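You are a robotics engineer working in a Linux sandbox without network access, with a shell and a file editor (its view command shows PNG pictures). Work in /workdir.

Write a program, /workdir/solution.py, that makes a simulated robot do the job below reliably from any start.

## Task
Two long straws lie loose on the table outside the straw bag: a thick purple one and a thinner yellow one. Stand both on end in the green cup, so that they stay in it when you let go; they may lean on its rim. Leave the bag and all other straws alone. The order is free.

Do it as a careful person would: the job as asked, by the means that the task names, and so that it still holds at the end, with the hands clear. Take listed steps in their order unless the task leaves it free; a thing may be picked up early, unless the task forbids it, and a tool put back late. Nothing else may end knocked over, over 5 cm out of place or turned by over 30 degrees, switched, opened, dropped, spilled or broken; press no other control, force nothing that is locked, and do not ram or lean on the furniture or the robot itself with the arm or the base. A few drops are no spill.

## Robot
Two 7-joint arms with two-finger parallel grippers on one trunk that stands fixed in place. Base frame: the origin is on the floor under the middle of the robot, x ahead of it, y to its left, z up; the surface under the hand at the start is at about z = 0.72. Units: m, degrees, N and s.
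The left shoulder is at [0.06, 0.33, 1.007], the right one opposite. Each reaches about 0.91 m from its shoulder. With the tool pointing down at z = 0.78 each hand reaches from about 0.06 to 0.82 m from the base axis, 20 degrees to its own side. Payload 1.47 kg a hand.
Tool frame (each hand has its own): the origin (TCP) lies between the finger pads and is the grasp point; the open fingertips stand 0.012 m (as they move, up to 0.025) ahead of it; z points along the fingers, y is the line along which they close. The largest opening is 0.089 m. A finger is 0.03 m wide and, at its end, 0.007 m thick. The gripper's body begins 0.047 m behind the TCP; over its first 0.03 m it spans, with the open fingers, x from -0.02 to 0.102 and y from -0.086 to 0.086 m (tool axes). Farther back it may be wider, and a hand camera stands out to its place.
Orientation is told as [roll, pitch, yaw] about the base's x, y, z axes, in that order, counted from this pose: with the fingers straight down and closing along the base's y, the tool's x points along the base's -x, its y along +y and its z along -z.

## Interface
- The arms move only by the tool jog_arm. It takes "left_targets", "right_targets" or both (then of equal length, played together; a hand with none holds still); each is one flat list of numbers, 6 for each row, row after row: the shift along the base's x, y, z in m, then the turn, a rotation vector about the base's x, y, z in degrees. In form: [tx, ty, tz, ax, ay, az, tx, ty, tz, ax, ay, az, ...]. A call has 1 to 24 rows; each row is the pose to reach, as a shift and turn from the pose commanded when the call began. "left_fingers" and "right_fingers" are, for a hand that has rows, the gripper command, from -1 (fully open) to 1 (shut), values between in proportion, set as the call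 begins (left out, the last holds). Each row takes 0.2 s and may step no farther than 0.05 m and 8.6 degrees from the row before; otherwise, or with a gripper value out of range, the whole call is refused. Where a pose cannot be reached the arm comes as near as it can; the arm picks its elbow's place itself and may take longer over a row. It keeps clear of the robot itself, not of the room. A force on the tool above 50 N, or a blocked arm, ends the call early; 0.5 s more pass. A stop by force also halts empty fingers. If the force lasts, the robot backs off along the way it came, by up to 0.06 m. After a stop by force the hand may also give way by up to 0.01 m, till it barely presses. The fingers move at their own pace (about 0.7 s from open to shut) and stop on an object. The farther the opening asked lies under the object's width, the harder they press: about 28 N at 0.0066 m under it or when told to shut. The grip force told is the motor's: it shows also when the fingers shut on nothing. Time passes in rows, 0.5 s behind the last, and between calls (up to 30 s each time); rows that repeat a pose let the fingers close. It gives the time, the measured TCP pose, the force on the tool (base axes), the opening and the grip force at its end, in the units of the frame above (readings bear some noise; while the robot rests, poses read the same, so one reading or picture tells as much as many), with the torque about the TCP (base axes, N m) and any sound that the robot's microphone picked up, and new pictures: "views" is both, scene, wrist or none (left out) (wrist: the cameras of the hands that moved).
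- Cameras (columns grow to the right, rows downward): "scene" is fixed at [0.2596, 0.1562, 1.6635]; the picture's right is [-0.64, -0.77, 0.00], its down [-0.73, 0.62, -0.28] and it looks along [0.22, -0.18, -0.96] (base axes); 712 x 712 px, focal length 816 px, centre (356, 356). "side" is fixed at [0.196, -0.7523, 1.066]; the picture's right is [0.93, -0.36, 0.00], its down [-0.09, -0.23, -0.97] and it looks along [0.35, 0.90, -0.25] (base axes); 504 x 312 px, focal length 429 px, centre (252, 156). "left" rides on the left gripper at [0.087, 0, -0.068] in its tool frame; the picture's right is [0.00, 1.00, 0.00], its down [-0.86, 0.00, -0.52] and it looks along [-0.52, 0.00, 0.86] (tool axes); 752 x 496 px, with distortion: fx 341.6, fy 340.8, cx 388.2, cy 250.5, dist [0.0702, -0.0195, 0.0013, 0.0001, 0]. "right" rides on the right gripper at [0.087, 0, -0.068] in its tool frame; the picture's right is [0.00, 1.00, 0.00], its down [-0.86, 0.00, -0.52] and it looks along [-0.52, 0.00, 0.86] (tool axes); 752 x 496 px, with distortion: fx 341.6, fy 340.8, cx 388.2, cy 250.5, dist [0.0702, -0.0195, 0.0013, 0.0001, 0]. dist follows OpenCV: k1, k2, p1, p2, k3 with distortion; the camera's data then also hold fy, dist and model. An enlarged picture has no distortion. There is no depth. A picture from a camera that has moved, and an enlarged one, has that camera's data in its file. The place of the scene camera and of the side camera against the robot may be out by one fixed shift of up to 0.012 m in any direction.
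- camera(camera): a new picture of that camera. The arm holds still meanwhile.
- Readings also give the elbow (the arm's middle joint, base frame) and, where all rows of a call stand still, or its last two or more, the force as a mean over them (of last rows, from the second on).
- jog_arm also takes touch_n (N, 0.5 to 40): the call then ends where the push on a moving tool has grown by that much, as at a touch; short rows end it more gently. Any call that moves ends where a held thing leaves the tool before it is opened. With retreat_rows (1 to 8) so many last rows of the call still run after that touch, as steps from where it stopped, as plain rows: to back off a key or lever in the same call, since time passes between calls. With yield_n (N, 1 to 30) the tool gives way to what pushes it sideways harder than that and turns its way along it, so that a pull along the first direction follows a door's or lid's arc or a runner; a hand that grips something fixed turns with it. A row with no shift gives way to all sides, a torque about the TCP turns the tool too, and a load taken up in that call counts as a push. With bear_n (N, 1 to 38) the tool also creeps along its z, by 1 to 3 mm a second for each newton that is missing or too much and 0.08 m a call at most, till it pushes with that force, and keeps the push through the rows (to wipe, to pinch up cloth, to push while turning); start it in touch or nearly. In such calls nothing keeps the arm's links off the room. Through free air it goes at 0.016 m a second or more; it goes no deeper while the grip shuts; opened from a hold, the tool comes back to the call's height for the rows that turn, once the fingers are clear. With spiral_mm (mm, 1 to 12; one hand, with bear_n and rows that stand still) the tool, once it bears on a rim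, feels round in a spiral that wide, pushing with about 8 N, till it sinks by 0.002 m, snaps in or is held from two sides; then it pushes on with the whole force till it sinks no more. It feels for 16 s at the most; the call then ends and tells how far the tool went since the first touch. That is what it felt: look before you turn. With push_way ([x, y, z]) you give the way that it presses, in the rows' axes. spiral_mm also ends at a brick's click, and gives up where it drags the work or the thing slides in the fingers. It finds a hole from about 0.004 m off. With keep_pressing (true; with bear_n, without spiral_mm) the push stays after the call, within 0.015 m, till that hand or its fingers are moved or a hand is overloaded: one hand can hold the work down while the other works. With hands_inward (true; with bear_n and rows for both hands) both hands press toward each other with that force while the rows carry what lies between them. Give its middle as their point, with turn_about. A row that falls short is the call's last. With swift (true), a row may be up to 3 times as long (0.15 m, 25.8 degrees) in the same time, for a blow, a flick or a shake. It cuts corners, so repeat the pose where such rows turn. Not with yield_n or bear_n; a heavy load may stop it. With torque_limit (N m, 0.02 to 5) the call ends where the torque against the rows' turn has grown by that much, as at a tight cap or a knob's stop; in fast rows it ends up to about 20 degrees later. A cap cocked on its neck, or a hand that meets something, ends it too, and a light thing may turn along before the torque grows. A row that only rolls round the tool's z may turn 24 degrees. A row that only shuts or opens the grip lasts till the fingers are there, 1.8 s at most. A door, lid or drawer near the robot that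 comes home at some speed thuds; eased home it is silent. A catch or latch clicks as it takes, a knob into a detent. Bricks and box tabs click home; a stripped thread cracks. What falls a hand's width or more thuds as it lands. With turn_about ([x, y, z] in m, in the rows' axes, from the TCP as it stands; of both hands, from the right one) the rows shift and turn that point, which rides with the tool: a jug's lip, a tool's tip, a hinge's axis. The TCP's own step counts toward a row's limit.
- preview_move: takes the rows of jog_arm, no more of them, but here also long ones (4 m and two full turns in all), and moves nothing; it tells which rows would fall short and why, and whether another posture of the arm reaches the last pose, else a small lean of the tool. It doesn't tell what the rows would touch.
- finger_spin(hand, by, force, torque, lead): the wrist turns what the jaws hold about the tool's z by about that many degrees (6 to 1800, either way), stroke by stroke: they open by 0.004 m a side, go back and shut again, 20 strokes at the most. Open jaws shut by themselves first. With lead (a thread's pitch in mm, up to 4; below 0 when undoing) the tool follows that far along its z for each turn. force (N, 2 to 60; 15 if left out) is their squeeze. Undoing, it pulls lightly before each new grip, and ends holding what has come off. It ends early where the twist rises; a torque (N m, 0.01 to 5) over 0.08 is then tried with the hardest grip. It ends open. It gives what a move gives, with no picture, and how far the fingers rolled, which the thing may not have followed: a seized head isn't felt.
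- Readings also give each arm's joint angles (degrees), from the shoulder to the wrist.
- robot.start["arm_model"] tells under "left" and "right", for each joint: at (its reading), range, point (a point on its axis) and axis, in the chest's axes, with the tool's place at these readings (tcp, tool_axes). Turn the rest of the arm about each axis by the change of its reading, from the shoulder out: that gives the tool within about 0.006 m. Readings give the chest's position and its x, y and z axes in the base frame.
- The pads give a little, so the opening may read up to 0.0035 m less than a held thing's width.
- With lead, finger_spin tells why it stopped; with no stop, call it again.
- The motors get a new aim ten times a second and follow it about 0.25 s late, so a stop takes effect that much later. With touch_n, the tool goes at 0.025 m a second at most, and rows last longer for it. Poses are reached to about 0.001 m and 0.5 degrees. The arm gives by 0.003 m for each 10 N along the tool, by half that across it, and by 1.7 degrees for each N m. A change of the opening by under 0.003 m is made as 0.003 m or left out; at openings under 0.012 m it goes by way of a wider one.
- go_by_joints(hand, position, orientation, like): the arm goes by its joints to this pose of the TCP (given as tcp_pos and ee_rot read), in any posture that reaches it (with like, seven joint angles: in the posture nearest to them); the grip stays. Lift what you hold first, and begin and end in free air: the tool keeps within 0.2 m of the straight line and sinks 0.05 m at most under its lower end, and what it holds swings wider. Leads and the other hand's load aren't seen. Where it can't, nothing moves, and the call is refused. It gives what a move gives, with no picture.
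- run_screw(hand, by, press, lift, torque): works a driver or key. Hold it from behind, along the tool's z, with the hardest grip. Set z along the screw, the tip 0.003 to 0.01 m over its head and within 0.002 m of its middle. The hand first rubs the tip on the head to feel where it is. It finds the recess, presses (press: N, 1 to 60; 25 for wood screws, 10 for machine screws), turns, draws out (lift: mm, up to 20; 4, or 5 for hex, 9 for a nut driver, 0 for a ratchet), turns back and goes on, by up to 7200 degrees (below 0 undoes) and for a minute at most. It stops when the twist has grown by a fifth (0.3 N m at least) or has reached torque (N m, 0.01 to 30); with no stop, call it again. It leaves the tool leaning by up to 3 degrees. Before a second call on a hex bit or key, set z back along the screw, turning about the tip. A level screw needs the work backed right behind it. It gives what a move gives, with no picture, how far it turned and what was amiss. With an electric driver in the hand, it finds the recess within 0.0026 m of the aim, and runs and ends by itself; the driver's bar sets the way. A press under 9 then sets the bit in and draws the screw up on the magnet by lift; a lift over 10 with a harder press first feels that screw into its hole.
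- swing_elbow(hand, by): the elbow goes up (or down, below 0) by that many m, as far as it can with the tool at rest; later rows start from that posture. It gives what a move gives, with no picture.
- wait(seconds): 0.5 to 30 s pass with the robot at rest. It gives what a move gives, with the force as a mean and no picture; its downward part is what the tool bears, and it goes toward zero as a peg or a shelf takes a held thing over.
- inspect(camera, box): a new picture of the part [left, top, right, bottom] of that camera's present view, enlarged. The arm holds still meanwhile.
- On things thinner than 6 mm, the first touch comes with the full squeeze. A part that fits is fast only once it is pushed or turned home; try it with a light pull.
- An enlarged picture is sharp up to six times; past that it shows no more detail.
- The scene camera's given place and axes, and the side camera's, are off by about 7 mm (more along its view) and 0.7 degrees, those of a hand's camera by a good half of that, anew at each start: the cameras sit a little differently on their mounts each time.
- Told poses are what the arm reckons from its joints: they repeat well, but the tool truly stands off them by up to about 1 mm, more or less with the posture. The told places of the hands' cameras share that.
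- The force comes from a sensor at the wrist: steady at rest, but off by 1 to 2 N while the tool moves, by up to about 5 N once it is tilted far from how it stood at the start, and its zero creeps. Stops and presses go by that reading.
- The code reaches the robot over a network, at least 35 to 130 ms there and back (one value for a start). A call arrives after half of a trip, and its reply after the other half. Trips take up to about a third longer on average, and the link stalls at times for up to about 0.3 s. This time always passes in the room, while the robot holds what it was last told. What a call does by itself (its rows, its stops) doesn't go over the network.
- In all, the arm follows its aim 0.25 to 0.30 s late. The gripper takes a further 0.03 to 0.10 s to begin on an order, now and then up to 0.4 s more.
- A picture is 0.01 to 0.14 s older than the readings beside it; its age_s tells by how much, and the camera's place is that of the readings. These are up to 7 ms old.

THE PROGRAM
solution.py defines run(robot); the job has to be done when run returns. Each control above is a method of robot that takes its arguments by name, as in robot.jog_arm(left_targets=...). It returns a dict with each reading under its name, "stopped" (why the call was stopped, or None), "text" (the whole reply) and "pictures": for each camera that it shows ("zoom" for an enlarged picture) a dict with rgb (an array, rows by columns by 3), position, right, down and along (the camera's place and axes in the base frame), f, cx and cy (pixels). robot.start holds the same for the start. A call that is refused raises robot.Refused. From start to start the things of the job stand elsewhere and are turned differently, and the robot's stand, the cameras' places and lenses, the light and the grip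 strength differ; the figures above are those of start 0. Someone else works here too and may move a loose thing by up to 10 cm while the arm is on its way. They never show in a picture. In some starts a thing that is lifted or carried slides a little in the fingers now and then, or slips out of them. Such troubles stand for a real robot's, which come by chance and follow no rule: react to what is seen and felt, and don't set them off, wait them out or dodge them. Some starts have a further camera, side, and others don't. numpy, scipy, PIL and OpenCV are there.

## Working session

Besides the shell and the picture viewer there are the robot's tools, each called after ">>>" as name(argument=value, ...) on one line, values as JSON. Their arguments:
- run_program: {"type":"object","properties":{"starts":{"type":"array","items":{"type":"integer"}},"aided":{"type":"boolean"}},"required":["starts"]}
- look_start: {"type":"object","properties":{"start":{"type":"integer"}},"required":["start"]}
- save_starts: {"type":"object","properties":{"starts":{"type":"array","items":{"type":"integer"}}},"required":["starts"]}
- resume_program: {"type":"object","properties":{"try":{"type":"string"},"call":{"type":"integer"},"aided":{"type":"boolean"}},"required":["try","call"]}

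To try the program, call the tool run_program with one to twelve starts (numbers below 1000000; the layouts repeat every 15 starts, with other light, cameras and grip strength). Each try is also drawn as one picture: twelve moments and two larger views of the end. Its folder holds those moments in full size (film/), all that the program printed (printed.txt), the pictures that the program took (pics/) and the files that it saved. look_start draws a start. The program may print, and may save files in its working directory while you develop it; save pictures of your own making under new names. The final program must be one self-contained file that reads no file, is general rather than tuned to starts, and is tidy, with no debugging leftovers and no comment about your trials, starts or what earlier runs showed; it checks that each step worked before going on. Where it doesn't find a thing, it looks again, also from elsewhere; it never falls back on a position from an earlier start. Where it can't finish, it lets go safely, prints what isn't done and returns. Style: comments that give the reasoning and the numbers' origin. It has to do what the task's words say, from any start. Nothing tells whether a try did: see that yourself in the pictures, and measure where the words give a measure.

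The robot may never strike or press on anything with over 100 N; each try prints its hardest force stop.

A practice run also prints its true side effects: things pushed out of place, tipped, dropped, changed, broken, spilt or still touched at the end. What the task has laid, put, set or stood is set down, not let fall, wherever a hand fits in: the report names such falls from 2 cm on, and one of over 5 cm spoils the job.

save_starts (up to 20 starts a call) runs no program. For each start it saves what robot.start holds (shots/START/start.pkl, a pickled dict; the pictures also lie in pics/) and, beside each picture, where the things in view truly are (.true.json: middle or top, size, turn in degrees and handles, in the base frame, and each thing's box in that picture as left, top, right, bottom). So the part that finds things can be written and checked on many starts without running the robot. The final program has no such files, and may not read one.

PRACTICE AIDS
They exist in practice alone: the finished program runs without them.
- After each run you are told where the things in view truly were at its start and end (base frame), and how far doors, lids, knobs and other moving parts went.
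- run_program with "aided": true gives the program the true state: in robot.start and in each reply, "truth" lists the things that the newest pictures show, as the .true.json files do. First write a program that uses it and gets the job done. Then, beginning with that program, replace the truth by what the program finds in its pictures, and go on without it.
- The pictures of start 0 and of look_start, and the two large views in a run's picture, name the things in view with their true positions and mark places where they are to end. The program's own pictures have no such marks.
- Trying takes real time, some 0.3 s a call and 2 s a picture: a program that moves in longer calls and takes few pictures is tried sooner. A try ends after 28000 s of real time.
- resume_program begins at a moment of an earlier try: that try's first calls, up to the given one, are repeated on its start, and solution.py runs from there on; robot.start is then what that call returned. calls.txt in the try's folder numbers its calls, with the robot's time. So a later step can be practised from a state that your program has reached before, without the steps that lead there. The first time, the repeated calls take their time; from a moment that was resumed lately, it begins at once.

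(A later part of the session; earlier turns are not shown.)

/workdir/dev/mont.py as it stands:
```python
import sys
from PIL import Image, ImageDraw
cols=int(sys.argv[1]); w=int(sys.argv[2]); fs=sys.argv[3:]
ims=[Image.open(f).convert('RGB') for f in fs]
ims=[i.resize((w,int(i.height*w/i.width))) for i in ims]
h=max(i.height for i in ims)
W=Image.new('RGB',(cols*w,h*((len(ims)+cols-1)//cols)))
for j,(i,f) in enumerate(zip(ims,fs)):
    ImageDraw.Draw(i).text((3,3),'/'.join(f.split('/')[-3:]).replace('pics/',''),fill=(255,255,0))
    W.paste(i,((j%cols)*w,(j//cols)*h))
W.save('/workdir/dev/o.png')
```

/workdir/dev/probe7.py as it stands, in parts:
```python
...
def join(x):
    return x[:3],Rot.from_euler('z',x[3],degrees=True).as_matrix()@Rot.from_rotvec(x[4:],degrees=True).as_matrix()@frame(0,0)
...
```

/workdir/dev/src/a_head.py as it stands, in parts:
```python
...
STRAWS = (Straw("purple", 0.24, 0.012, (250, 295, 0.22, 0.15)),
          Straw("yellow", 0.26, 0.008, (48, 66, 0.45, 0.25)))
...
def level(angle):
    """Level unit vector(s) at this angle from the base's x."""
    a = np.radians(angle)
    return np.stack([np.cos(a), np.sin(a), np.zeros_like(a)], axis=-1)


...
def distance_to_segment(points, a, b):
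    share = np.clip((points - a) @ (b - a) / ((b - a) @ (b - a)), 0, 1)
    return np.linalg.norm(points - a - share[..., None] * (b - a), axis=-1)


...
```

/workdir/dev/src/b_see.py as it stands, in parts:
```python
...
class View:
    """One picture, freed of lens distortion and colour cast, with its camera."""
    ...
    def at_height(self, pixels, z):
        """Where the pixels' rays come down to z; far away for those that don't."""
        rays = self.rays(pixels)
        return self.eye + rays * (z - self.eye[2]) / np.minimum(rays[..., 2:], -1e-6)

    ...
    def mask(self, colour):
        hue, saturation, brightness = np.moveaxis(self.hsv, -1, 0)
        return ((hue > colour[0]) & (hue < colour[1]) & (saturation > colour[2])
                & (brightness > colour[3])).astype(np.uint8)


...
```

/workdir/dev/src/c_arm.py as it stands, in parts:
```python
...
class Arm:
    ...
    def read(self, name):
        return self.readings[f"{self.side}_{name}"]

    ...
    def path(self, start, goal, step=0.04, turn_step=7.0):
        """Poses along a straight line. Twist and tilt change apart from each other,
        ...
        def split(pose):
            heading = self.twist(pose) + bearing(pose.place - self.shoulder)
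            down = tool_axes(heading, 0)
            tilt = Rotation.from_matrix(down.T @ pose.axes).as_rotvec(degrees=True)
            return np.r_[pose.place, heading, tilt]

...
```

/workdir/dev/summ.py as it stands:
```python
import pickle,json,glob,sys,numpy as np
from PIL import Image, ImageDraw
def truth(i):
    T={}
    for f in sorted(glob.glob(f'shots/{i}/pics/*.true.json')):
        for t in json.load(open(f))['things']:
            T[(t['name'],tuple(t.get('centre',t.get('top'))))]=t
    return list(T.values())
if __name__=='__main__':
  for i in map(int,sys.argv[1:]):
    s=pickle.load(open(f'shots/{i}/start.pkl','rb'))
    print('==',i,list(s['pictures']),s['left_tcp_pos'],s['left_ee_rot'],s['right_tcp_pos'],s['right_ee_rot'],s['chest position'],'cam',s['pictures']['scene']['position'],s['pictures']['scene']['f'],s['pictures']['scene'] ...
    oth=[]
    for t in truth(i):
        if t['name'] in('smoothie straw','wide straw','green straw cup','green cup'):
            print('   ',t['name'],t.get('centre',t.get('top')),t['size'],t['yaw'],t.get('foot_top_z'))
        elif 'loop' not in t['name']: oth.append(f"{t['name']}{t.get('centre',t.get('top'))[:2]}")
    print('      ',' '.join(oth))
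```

```bash
cd /workdir; cat runs/010_start12/log.txt runs/010_start8/log.txt | cut -c1-200; python3 dev/mont.py 4 480 runs/010_start12/pics/*.png runs/010_start8/pics/*.png; ls runs/010_start12/pics
```

```text
1 jog left t1.3 [0.4457,0.123,1.0892] o88.8/0.1 q[40,-8,-11,105,-2,82,-150] 
2 go_ left t6.5 [0.4503,0.4401,1.09] o88.8/0.0 q[-29,-12,-1,112,23,86,75] 
3 jog right t7.7 [0.5181,-0.3404,1.0897] o88.8/0.1 q[89,-25,-73,100,-24,88,-162] 
4 go_ right t13.1 [0.4503,-0.4402,1.0901] o88.8/0.1 q[-29,-12,-1,112,23,86,74] 
5 camera scene TRUE smoo[0.447, -0.088, 0.724] gree[0.623, 0.06, 0.724] wide[0.603, -0.198, 0.726]
6 camera left TRUE smoo[0.447, -0.088, 0.724] gree[0.623, 0.06, 0.724] wide[0.603, -0.198, 0.726]
7 camera right TRUE smoo[0.447, -0.088, 0.724] gree[0.623, 0.06, 0.724] wide[0.603, -0.198, 0.726]
  >find_cup(scene#5) = [0.622,0.052,0.72]
  >find_cup(left#6) = [0.621,0.064,0.72]
  >find_cup(right#7) = [0.619,0.068,0.72]
  >find_lying(scene#5 purple) = ([0.602,-0.199,0.726] [-0.129,0.992,0.] 0.236)
  >find_lying(left#6 purple) = ([0.598,-0.191,0.726] [-0.125,0.992,0.] 0.250)
  >find_lying(right#7 purple) = ([0.599,-0.197,0.726] [-0.123,0.992,0.] 0.246)
  >find_lying(scene#5 yellow) = ([0.449,-0.093,0.724] [-0.8,-0.6,-0.] 0.252)
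  >find_lying(left#6 yellow) = ([0.441,-0.085,0.724] [-0.785,-0.619,0.] 0.258)
  >find_lying(right#7 yellow) = ([0.441,-0.087,0.724] [-0.805,-0.593,-0.] 0.254)
8 go_ left t19.2 [0.5378,0.0381,1.0907] o88.8/0.1 q[8,7,26,93,-4,69,-176] 
9 go_ left t21.6 [0.5384,0.038,1.0904] o88.8/0.0 q[34,16,2,77,-13,86,-92] 
10 jog left t25.4 [0.442,0.1406,1.09] o88.8/0.2 q[25,-26,1,128,0,57,0] 
11 jog left t27.6 [0.5147,0.1044,1.0289] o88.8/0.1 q[29,-9,-2,158,0,-36,0] 
12 go_ right t29.4 [0.3324,-0.224,1.0896] o88.8/0.0 q[11,-65,-1,155,18,60,124] 
13 camera scene TRUE smoo[0.447, -0.088, 0.724] gree[0.623, 0.06, 0.724] wide[0.603, -0.198, 0.726]
14 camera left TRUE smoo[0.447, -0.088, 0.724] gree[0.623, 0.06, 0.724] wide[0.603, -0.198, 0.726]
15 camera right TRUE smoo[0.447, -0.088, 0.724] gree[0.623, 0.06, 0.724] wide[0.603, -0.198, 0.726]
  >find_cup(scene#13) = [0.622,0.052,0.72]
  >find_cup(left#14) = [0.625,0.059,0.72]
  >find_cup(right#15) = [0.619,0.065,0.72]
16 preview_move every row is in reach
17 go_ left t33.0 [0.4495,0.4405,1.0906] o88.8/0.0 q[-32,-14,-1,115,30,85,76] 
18 camera left TRUE smoo[0.447, -0.088, 0.724] gree[0.623, 0.06, 0.724] wide[0.603, -0.198, 0.726]
1 jog left t1.1 [0.4528,0.0964,1.0898] o88.7/0.1 q[31,-4,0,101,0,83,-149] 
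2 go_ left t6.2 [0.4498,0.44,1.0899] o88.7/0.1 q[-27,-12,-2,112,23,86,75] 
3 jog right t7.3 [0.4101,-0.213,1.0897] o88.7/0.1 q[80,-34,-44,117,-23,89,-139] 
4 go_ right t12.3 [0.4497,-0.4401,1.0899] o88.7/0.1 q[-28,-12,-1,112,23,86,75] 
5 camera scene TRUE smoo[0.389, 0.033, 0.724] gree[0.84, -0.243, 0.724] wide[0.652, -0.063, 0.726]
6 camera left TRUE smoo[0.389, 0.033, 0.724] gree[0.84, -0.243, 0.724] wide[0.652, -0.063, 0.726]
7 camera right TRUE smoo[0.389, 0.033, 0.724] gree[0.84, -0.243, 0.724] wide[0.652, -0.063, 0.726]
  >find_cup(scene#5) = [0.851,-0.243,0.72]
  >find_cup(left#6) = [0.854,-0.272,0.72]
  >find_cup(right#7) = [0.838,-0.236,0.72]
  >find_lying(scene#5 purple) = ([0.662,-0.067,0.726] [-0.916,-0.402,0.] 0.238)
  >find_lying(left#6 purple) = ([0.655,-0.078,0.726] [-0.922,-0.387,0.] 0.244)
  >find_lying(right#7 purple) = ([0.648,-0.058,0.726] [-0.917,-0.398,0.] 0.246)
  >find_lying(scene#5 yellow) = ([0.401,0.026,0.724] [-0.461,-0.887,0.] 0.256)
  >find_lying(left#6 yellow) = ([0.387,0.022,0.724] [-0.474,-0.881,-0.] 0.266)
  >find_lying(right#7 yellow) = ([0.379,0.029,0.724] [-0.468,-0.883,-0.] 0.240)
8 go_ right t17.1 [0.5379,-0.0378,1.0897] o88.7/0.0 q[34,12,2,84,-12,80,-112] 
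9 go_ right t23.2 [0.5378,-0.0386,1.0901] o88.7/0.1 q[42,7,-13,92,6,70,157] 
10 jog right t27.8 [0.6167,-0.2689,1.0897] o88.7/0.0 q[20,0,-14,104,0,56,0] 
11 jog right t29.9 [0.7319,-0.2562,1.0299] o88.7/0.2 q[-12,20,23,122,13,-29,-17] 
12 go_ left t32.1 [0.5886,0.145,1.0901] o88.7/0.1 q[39,-4,-27,112,32,49,110] 
13 camera scene TRUE smoo[0.389, 0.033, 0.724] gree[0.84, -0.243, 0.724] wide[0.652, -0.063, 0.726]
14 camera left TRUE smoo[0.389, 0.033, 0.724] gree[0.84, -0.243, 0.724] wide[0.652, -0.063, 0.726]
15 camera right TRUE smoo[0.389, 0.033, 0.724] gree[0.84, -0.243, 0.724] wide[0.652, -0.063, 0.726]
  >find_cup(scene#13) = [0.851,-0.243,0.72]
  >find_cup(left#14) = [0.848,-0.257,0.72]
  >find_cup(right#15) = [0.839,-0.25,0.72]
16 preview_move every row is in reach
17 go_ right t35.7 [0.4497,-0.4404,1.09] o88.7/0.1 q[-28,-32,1,136,29,58,110] 
18 camera right TRUE smoo[0.389, 0.033, 0.724] gree[0.84, -0.243, 0.724] wide[0.652, -0.063, 0.726]
000_left.json
000_left.png
000_right.json
000_right.png
000_scene.json
000_scene.png
000_side.json
000_side.png
007_scene.json
007_scene.png
008_left.json
008_left.png
009_right.json
009_right.png
017_scene.json
017_scene.png
018_left.json
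018_left.png
019_right.json
019_right.png
022_left.json
022_left.png
```

View /workdir/dev/o.png

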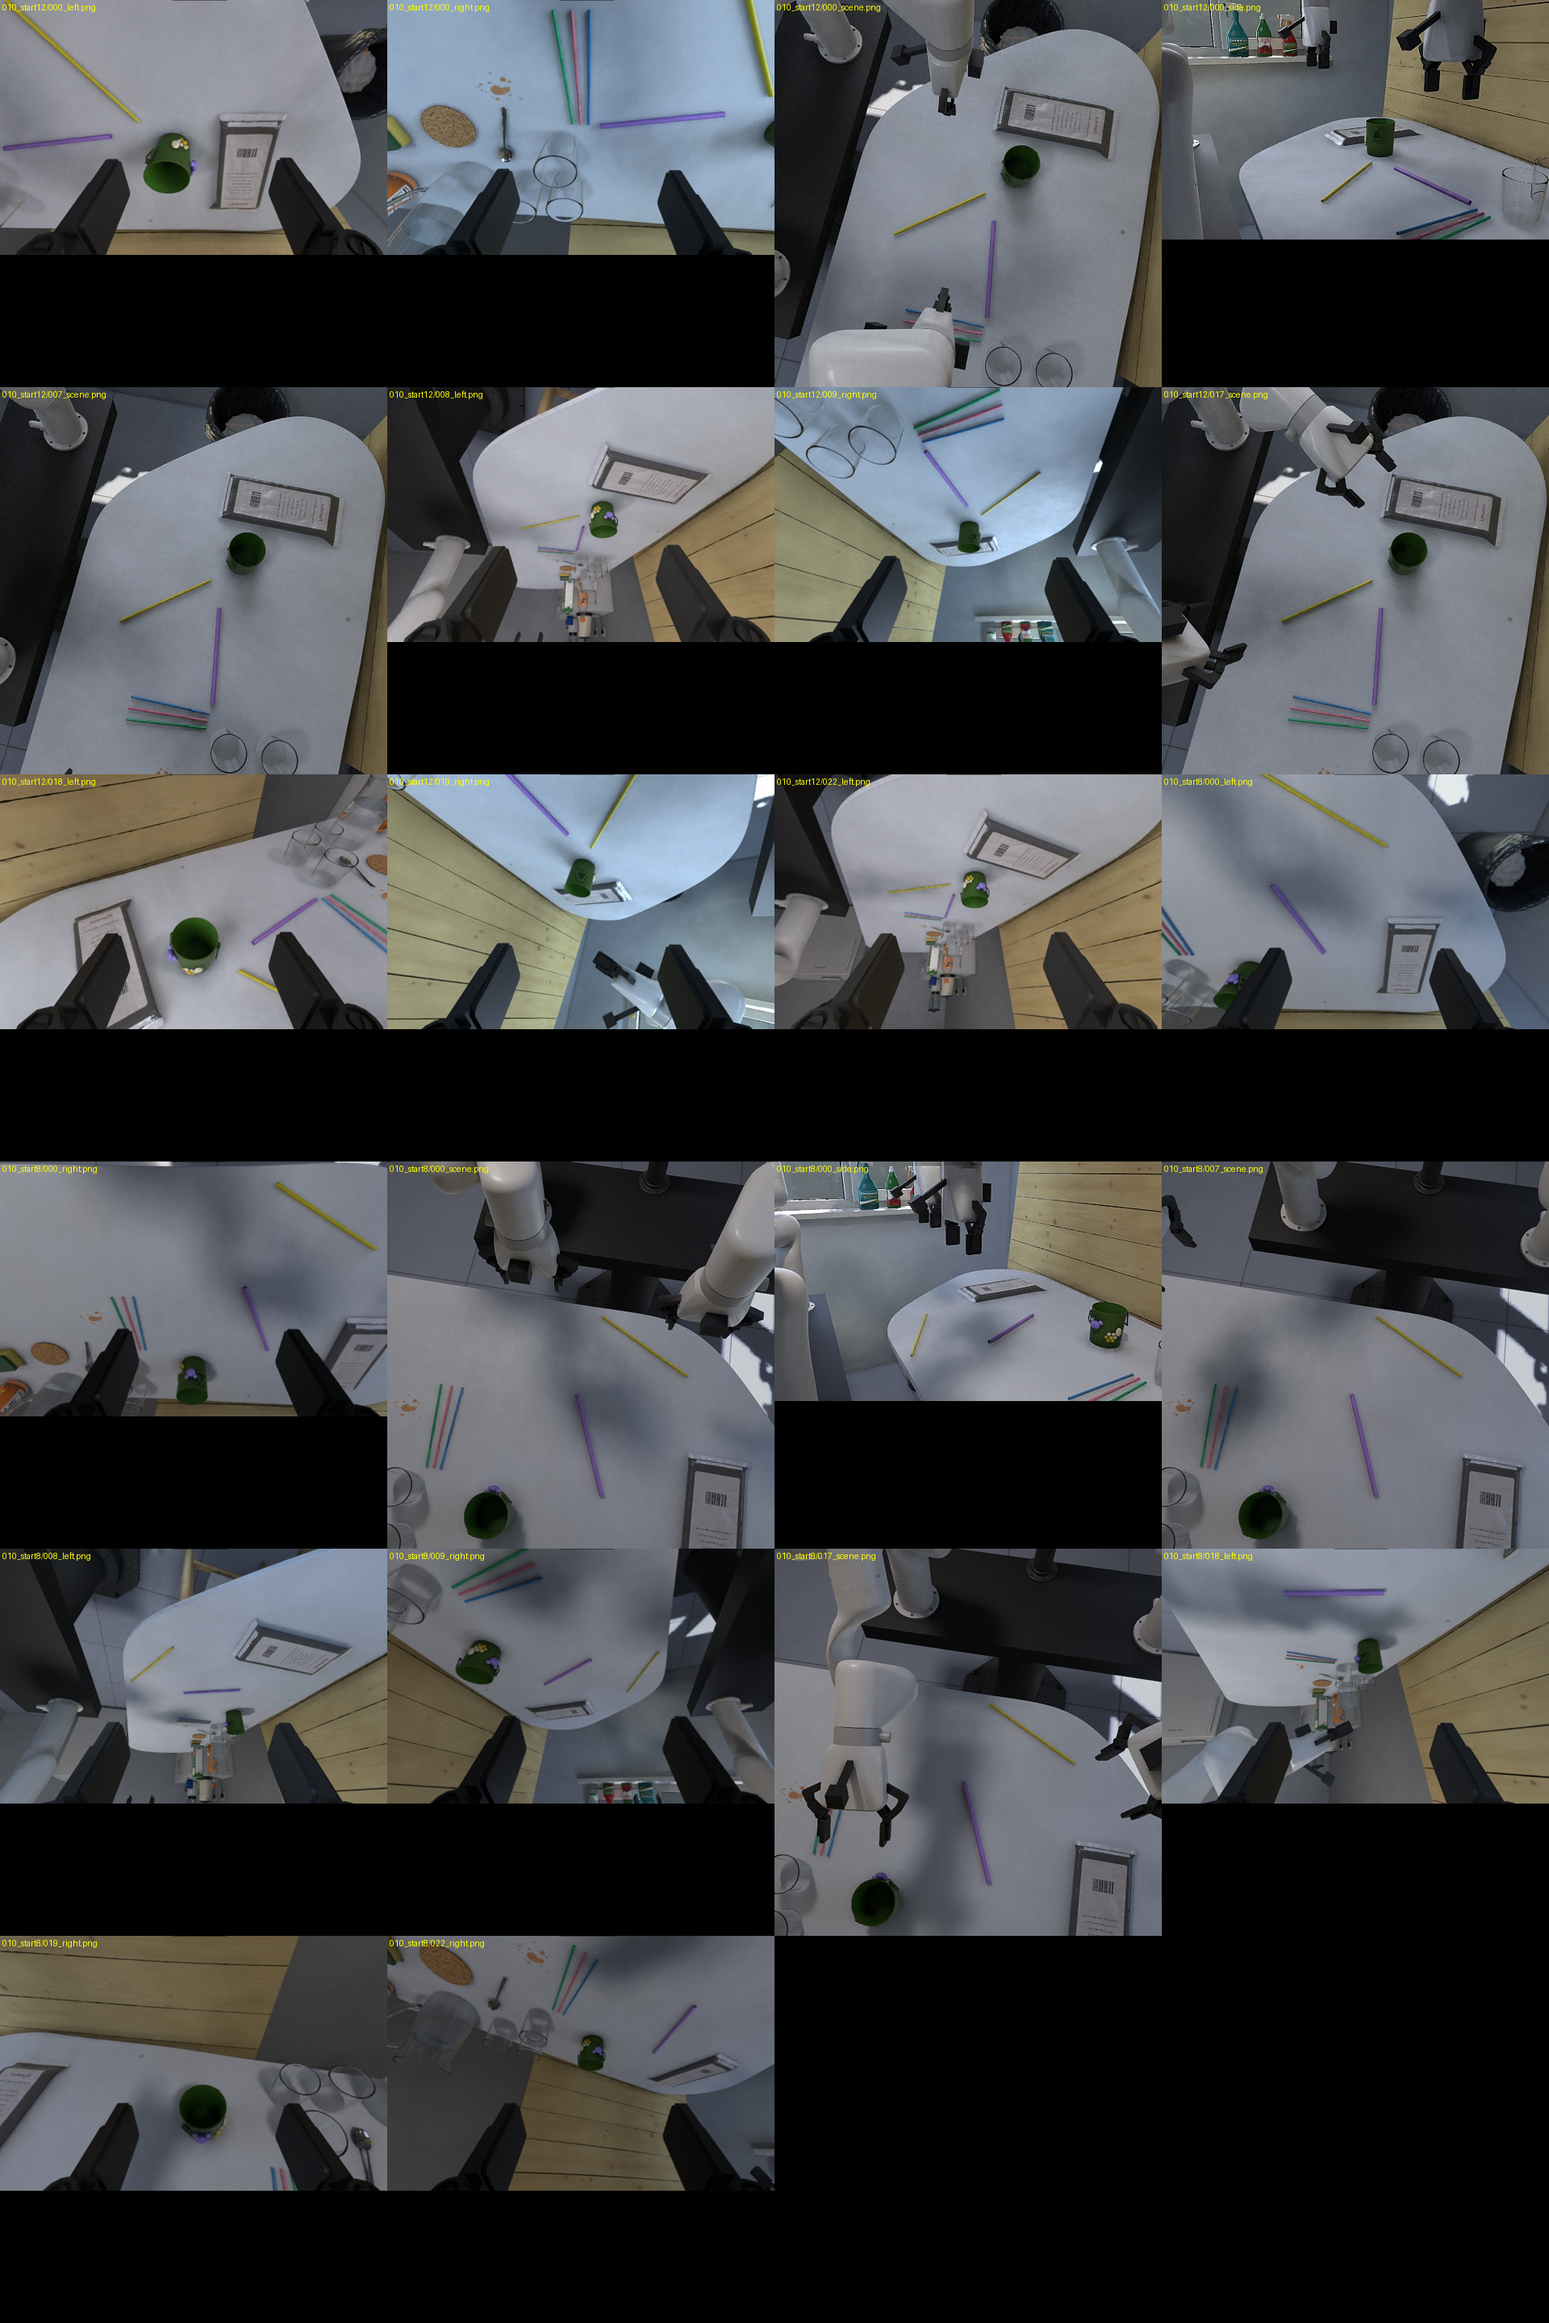

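```bash
cd /workdir; cat > dev/lib.py <<'E'
import sys,glob,pickle,time; sys.path.insert(0,'dev')
exec(''.join(open(f).read() for f in sorted(glob.glob('dev/src/*.py'))))
from summ import truth
np.set_printoptions(precision=3,suppress=True,linewidth=160)
def load(run):
    st,C=pickle.load(open(f'runs/{run}/calls.pkl','rb'))
    return st,C,{n:list(o['pictures'].values())[0] for n,name,k,o in C if name=='camera'}
def show(ims,cols,w=380):
    ims=[cv2.resize(np.clip(i,0,255).astype('u1'),(w,int(i.shape[0]*w/i.shape[1])),interpolation=cv2.INTER_AREA) for i in ims]
    rows=[ims[k:k+cols] for k in range(0,len(ims),cols)]; out=[]
    for r in rows:
        h=max(i.shape[0] for i in r); R=np.zeros((h,w*cols,3),'u1')
        for j,i in enumerate(r): R[:i.shape[0],j*w:(j+1)*w]=i
        out.append(R)
    cv2.imwrite('dev/o.png',np.vstack(out)[...,::-1])
E
cat > dev/t1.py <<'E'
exec(open('dev/lib.py').read())
W=[];Y=[]
for f in sorted(glob.glob('shots/*/start.pkl')):
    i=int(f.split('/')[1]); st=pickle.load(open(f,'rb')); T={t['name']:t for t in truth(i)}
    for c in ('scene','left','right','side'):
        v=View(st['pictures'][c]); h,s,b=np.moveaxis(v.hsv,-1,0)
        wood=((h>25)&(h<70)&(s>0.25)&(b>0.1)).astype('u1'); wood=cv2.erode(wood,np.ones((15,15)))>0
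        t=T['smoothie straw']; P=np.array(t['centre'])+np.linspace(-.12,.12,30)[:,None]*level(t['yaw'])
        m=cv2.dilate(v.mask((40,75,0.3,0.1)),np.ones((1,1)))
        px=np.argwhere(m)[:,::-1]; d=distance_to_segment(v.at_height(px,0.724),P[0],P[-1]); px=px[d<0.025]
        if wood.sum()>3000 and len(px)>100:
            y=v.hsv[px[:,1],px[:,0]]; y=y[y[:,1]>np.percentile(y[:,1],50)]
            W.append(np.r_[np.percentile(h[wood],[50,99]),np.percentile(s[wood],[50,99]),v.mask(STRAWS[1].colour)[wood].mean(),np.percentile(y[:,0],[10,50]),np.median(y[:,1])])
W=np.array(W); print(len(W)); print(np.percentile(W,[0,10,50,90,100],axis=0))
ims=[]
for r in ('010_start12','010_start8'):
    st,C,P=load(r)
    for n in (5,6,7):
        v=View(P[n]); g=np.log(v.rgb+0.1)
        e=(cv2.morphologyEx(g,cv2.MORPH_GRADIENT,np.ones((3,3)))).max(-1)
        im=v.rgb*170; im[e>0.09]=[255,0,0]; im[v.mask(STRAWS[1].colour)>0]=[0,255,255]; ims.append(im)
show(ims,3,500)
E
python3 dev/t1.py
```

```text
101
[[30.441 39.889  0.344  0.408  0.    49.419 50.038  0.375]
 [38.817 41.461  0.388  0.433  0.    51.599 52.338  0.483]
 [40.272 43.494  0.418  0.488  0.    52.503 53.168  0.679]
 [42.036 45.964  0.444  0.553  0.    53.299 54.351  0.757]
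 [43.815 49.499  0.504  0.595  0.    55.449 57.056  0.791]]
```

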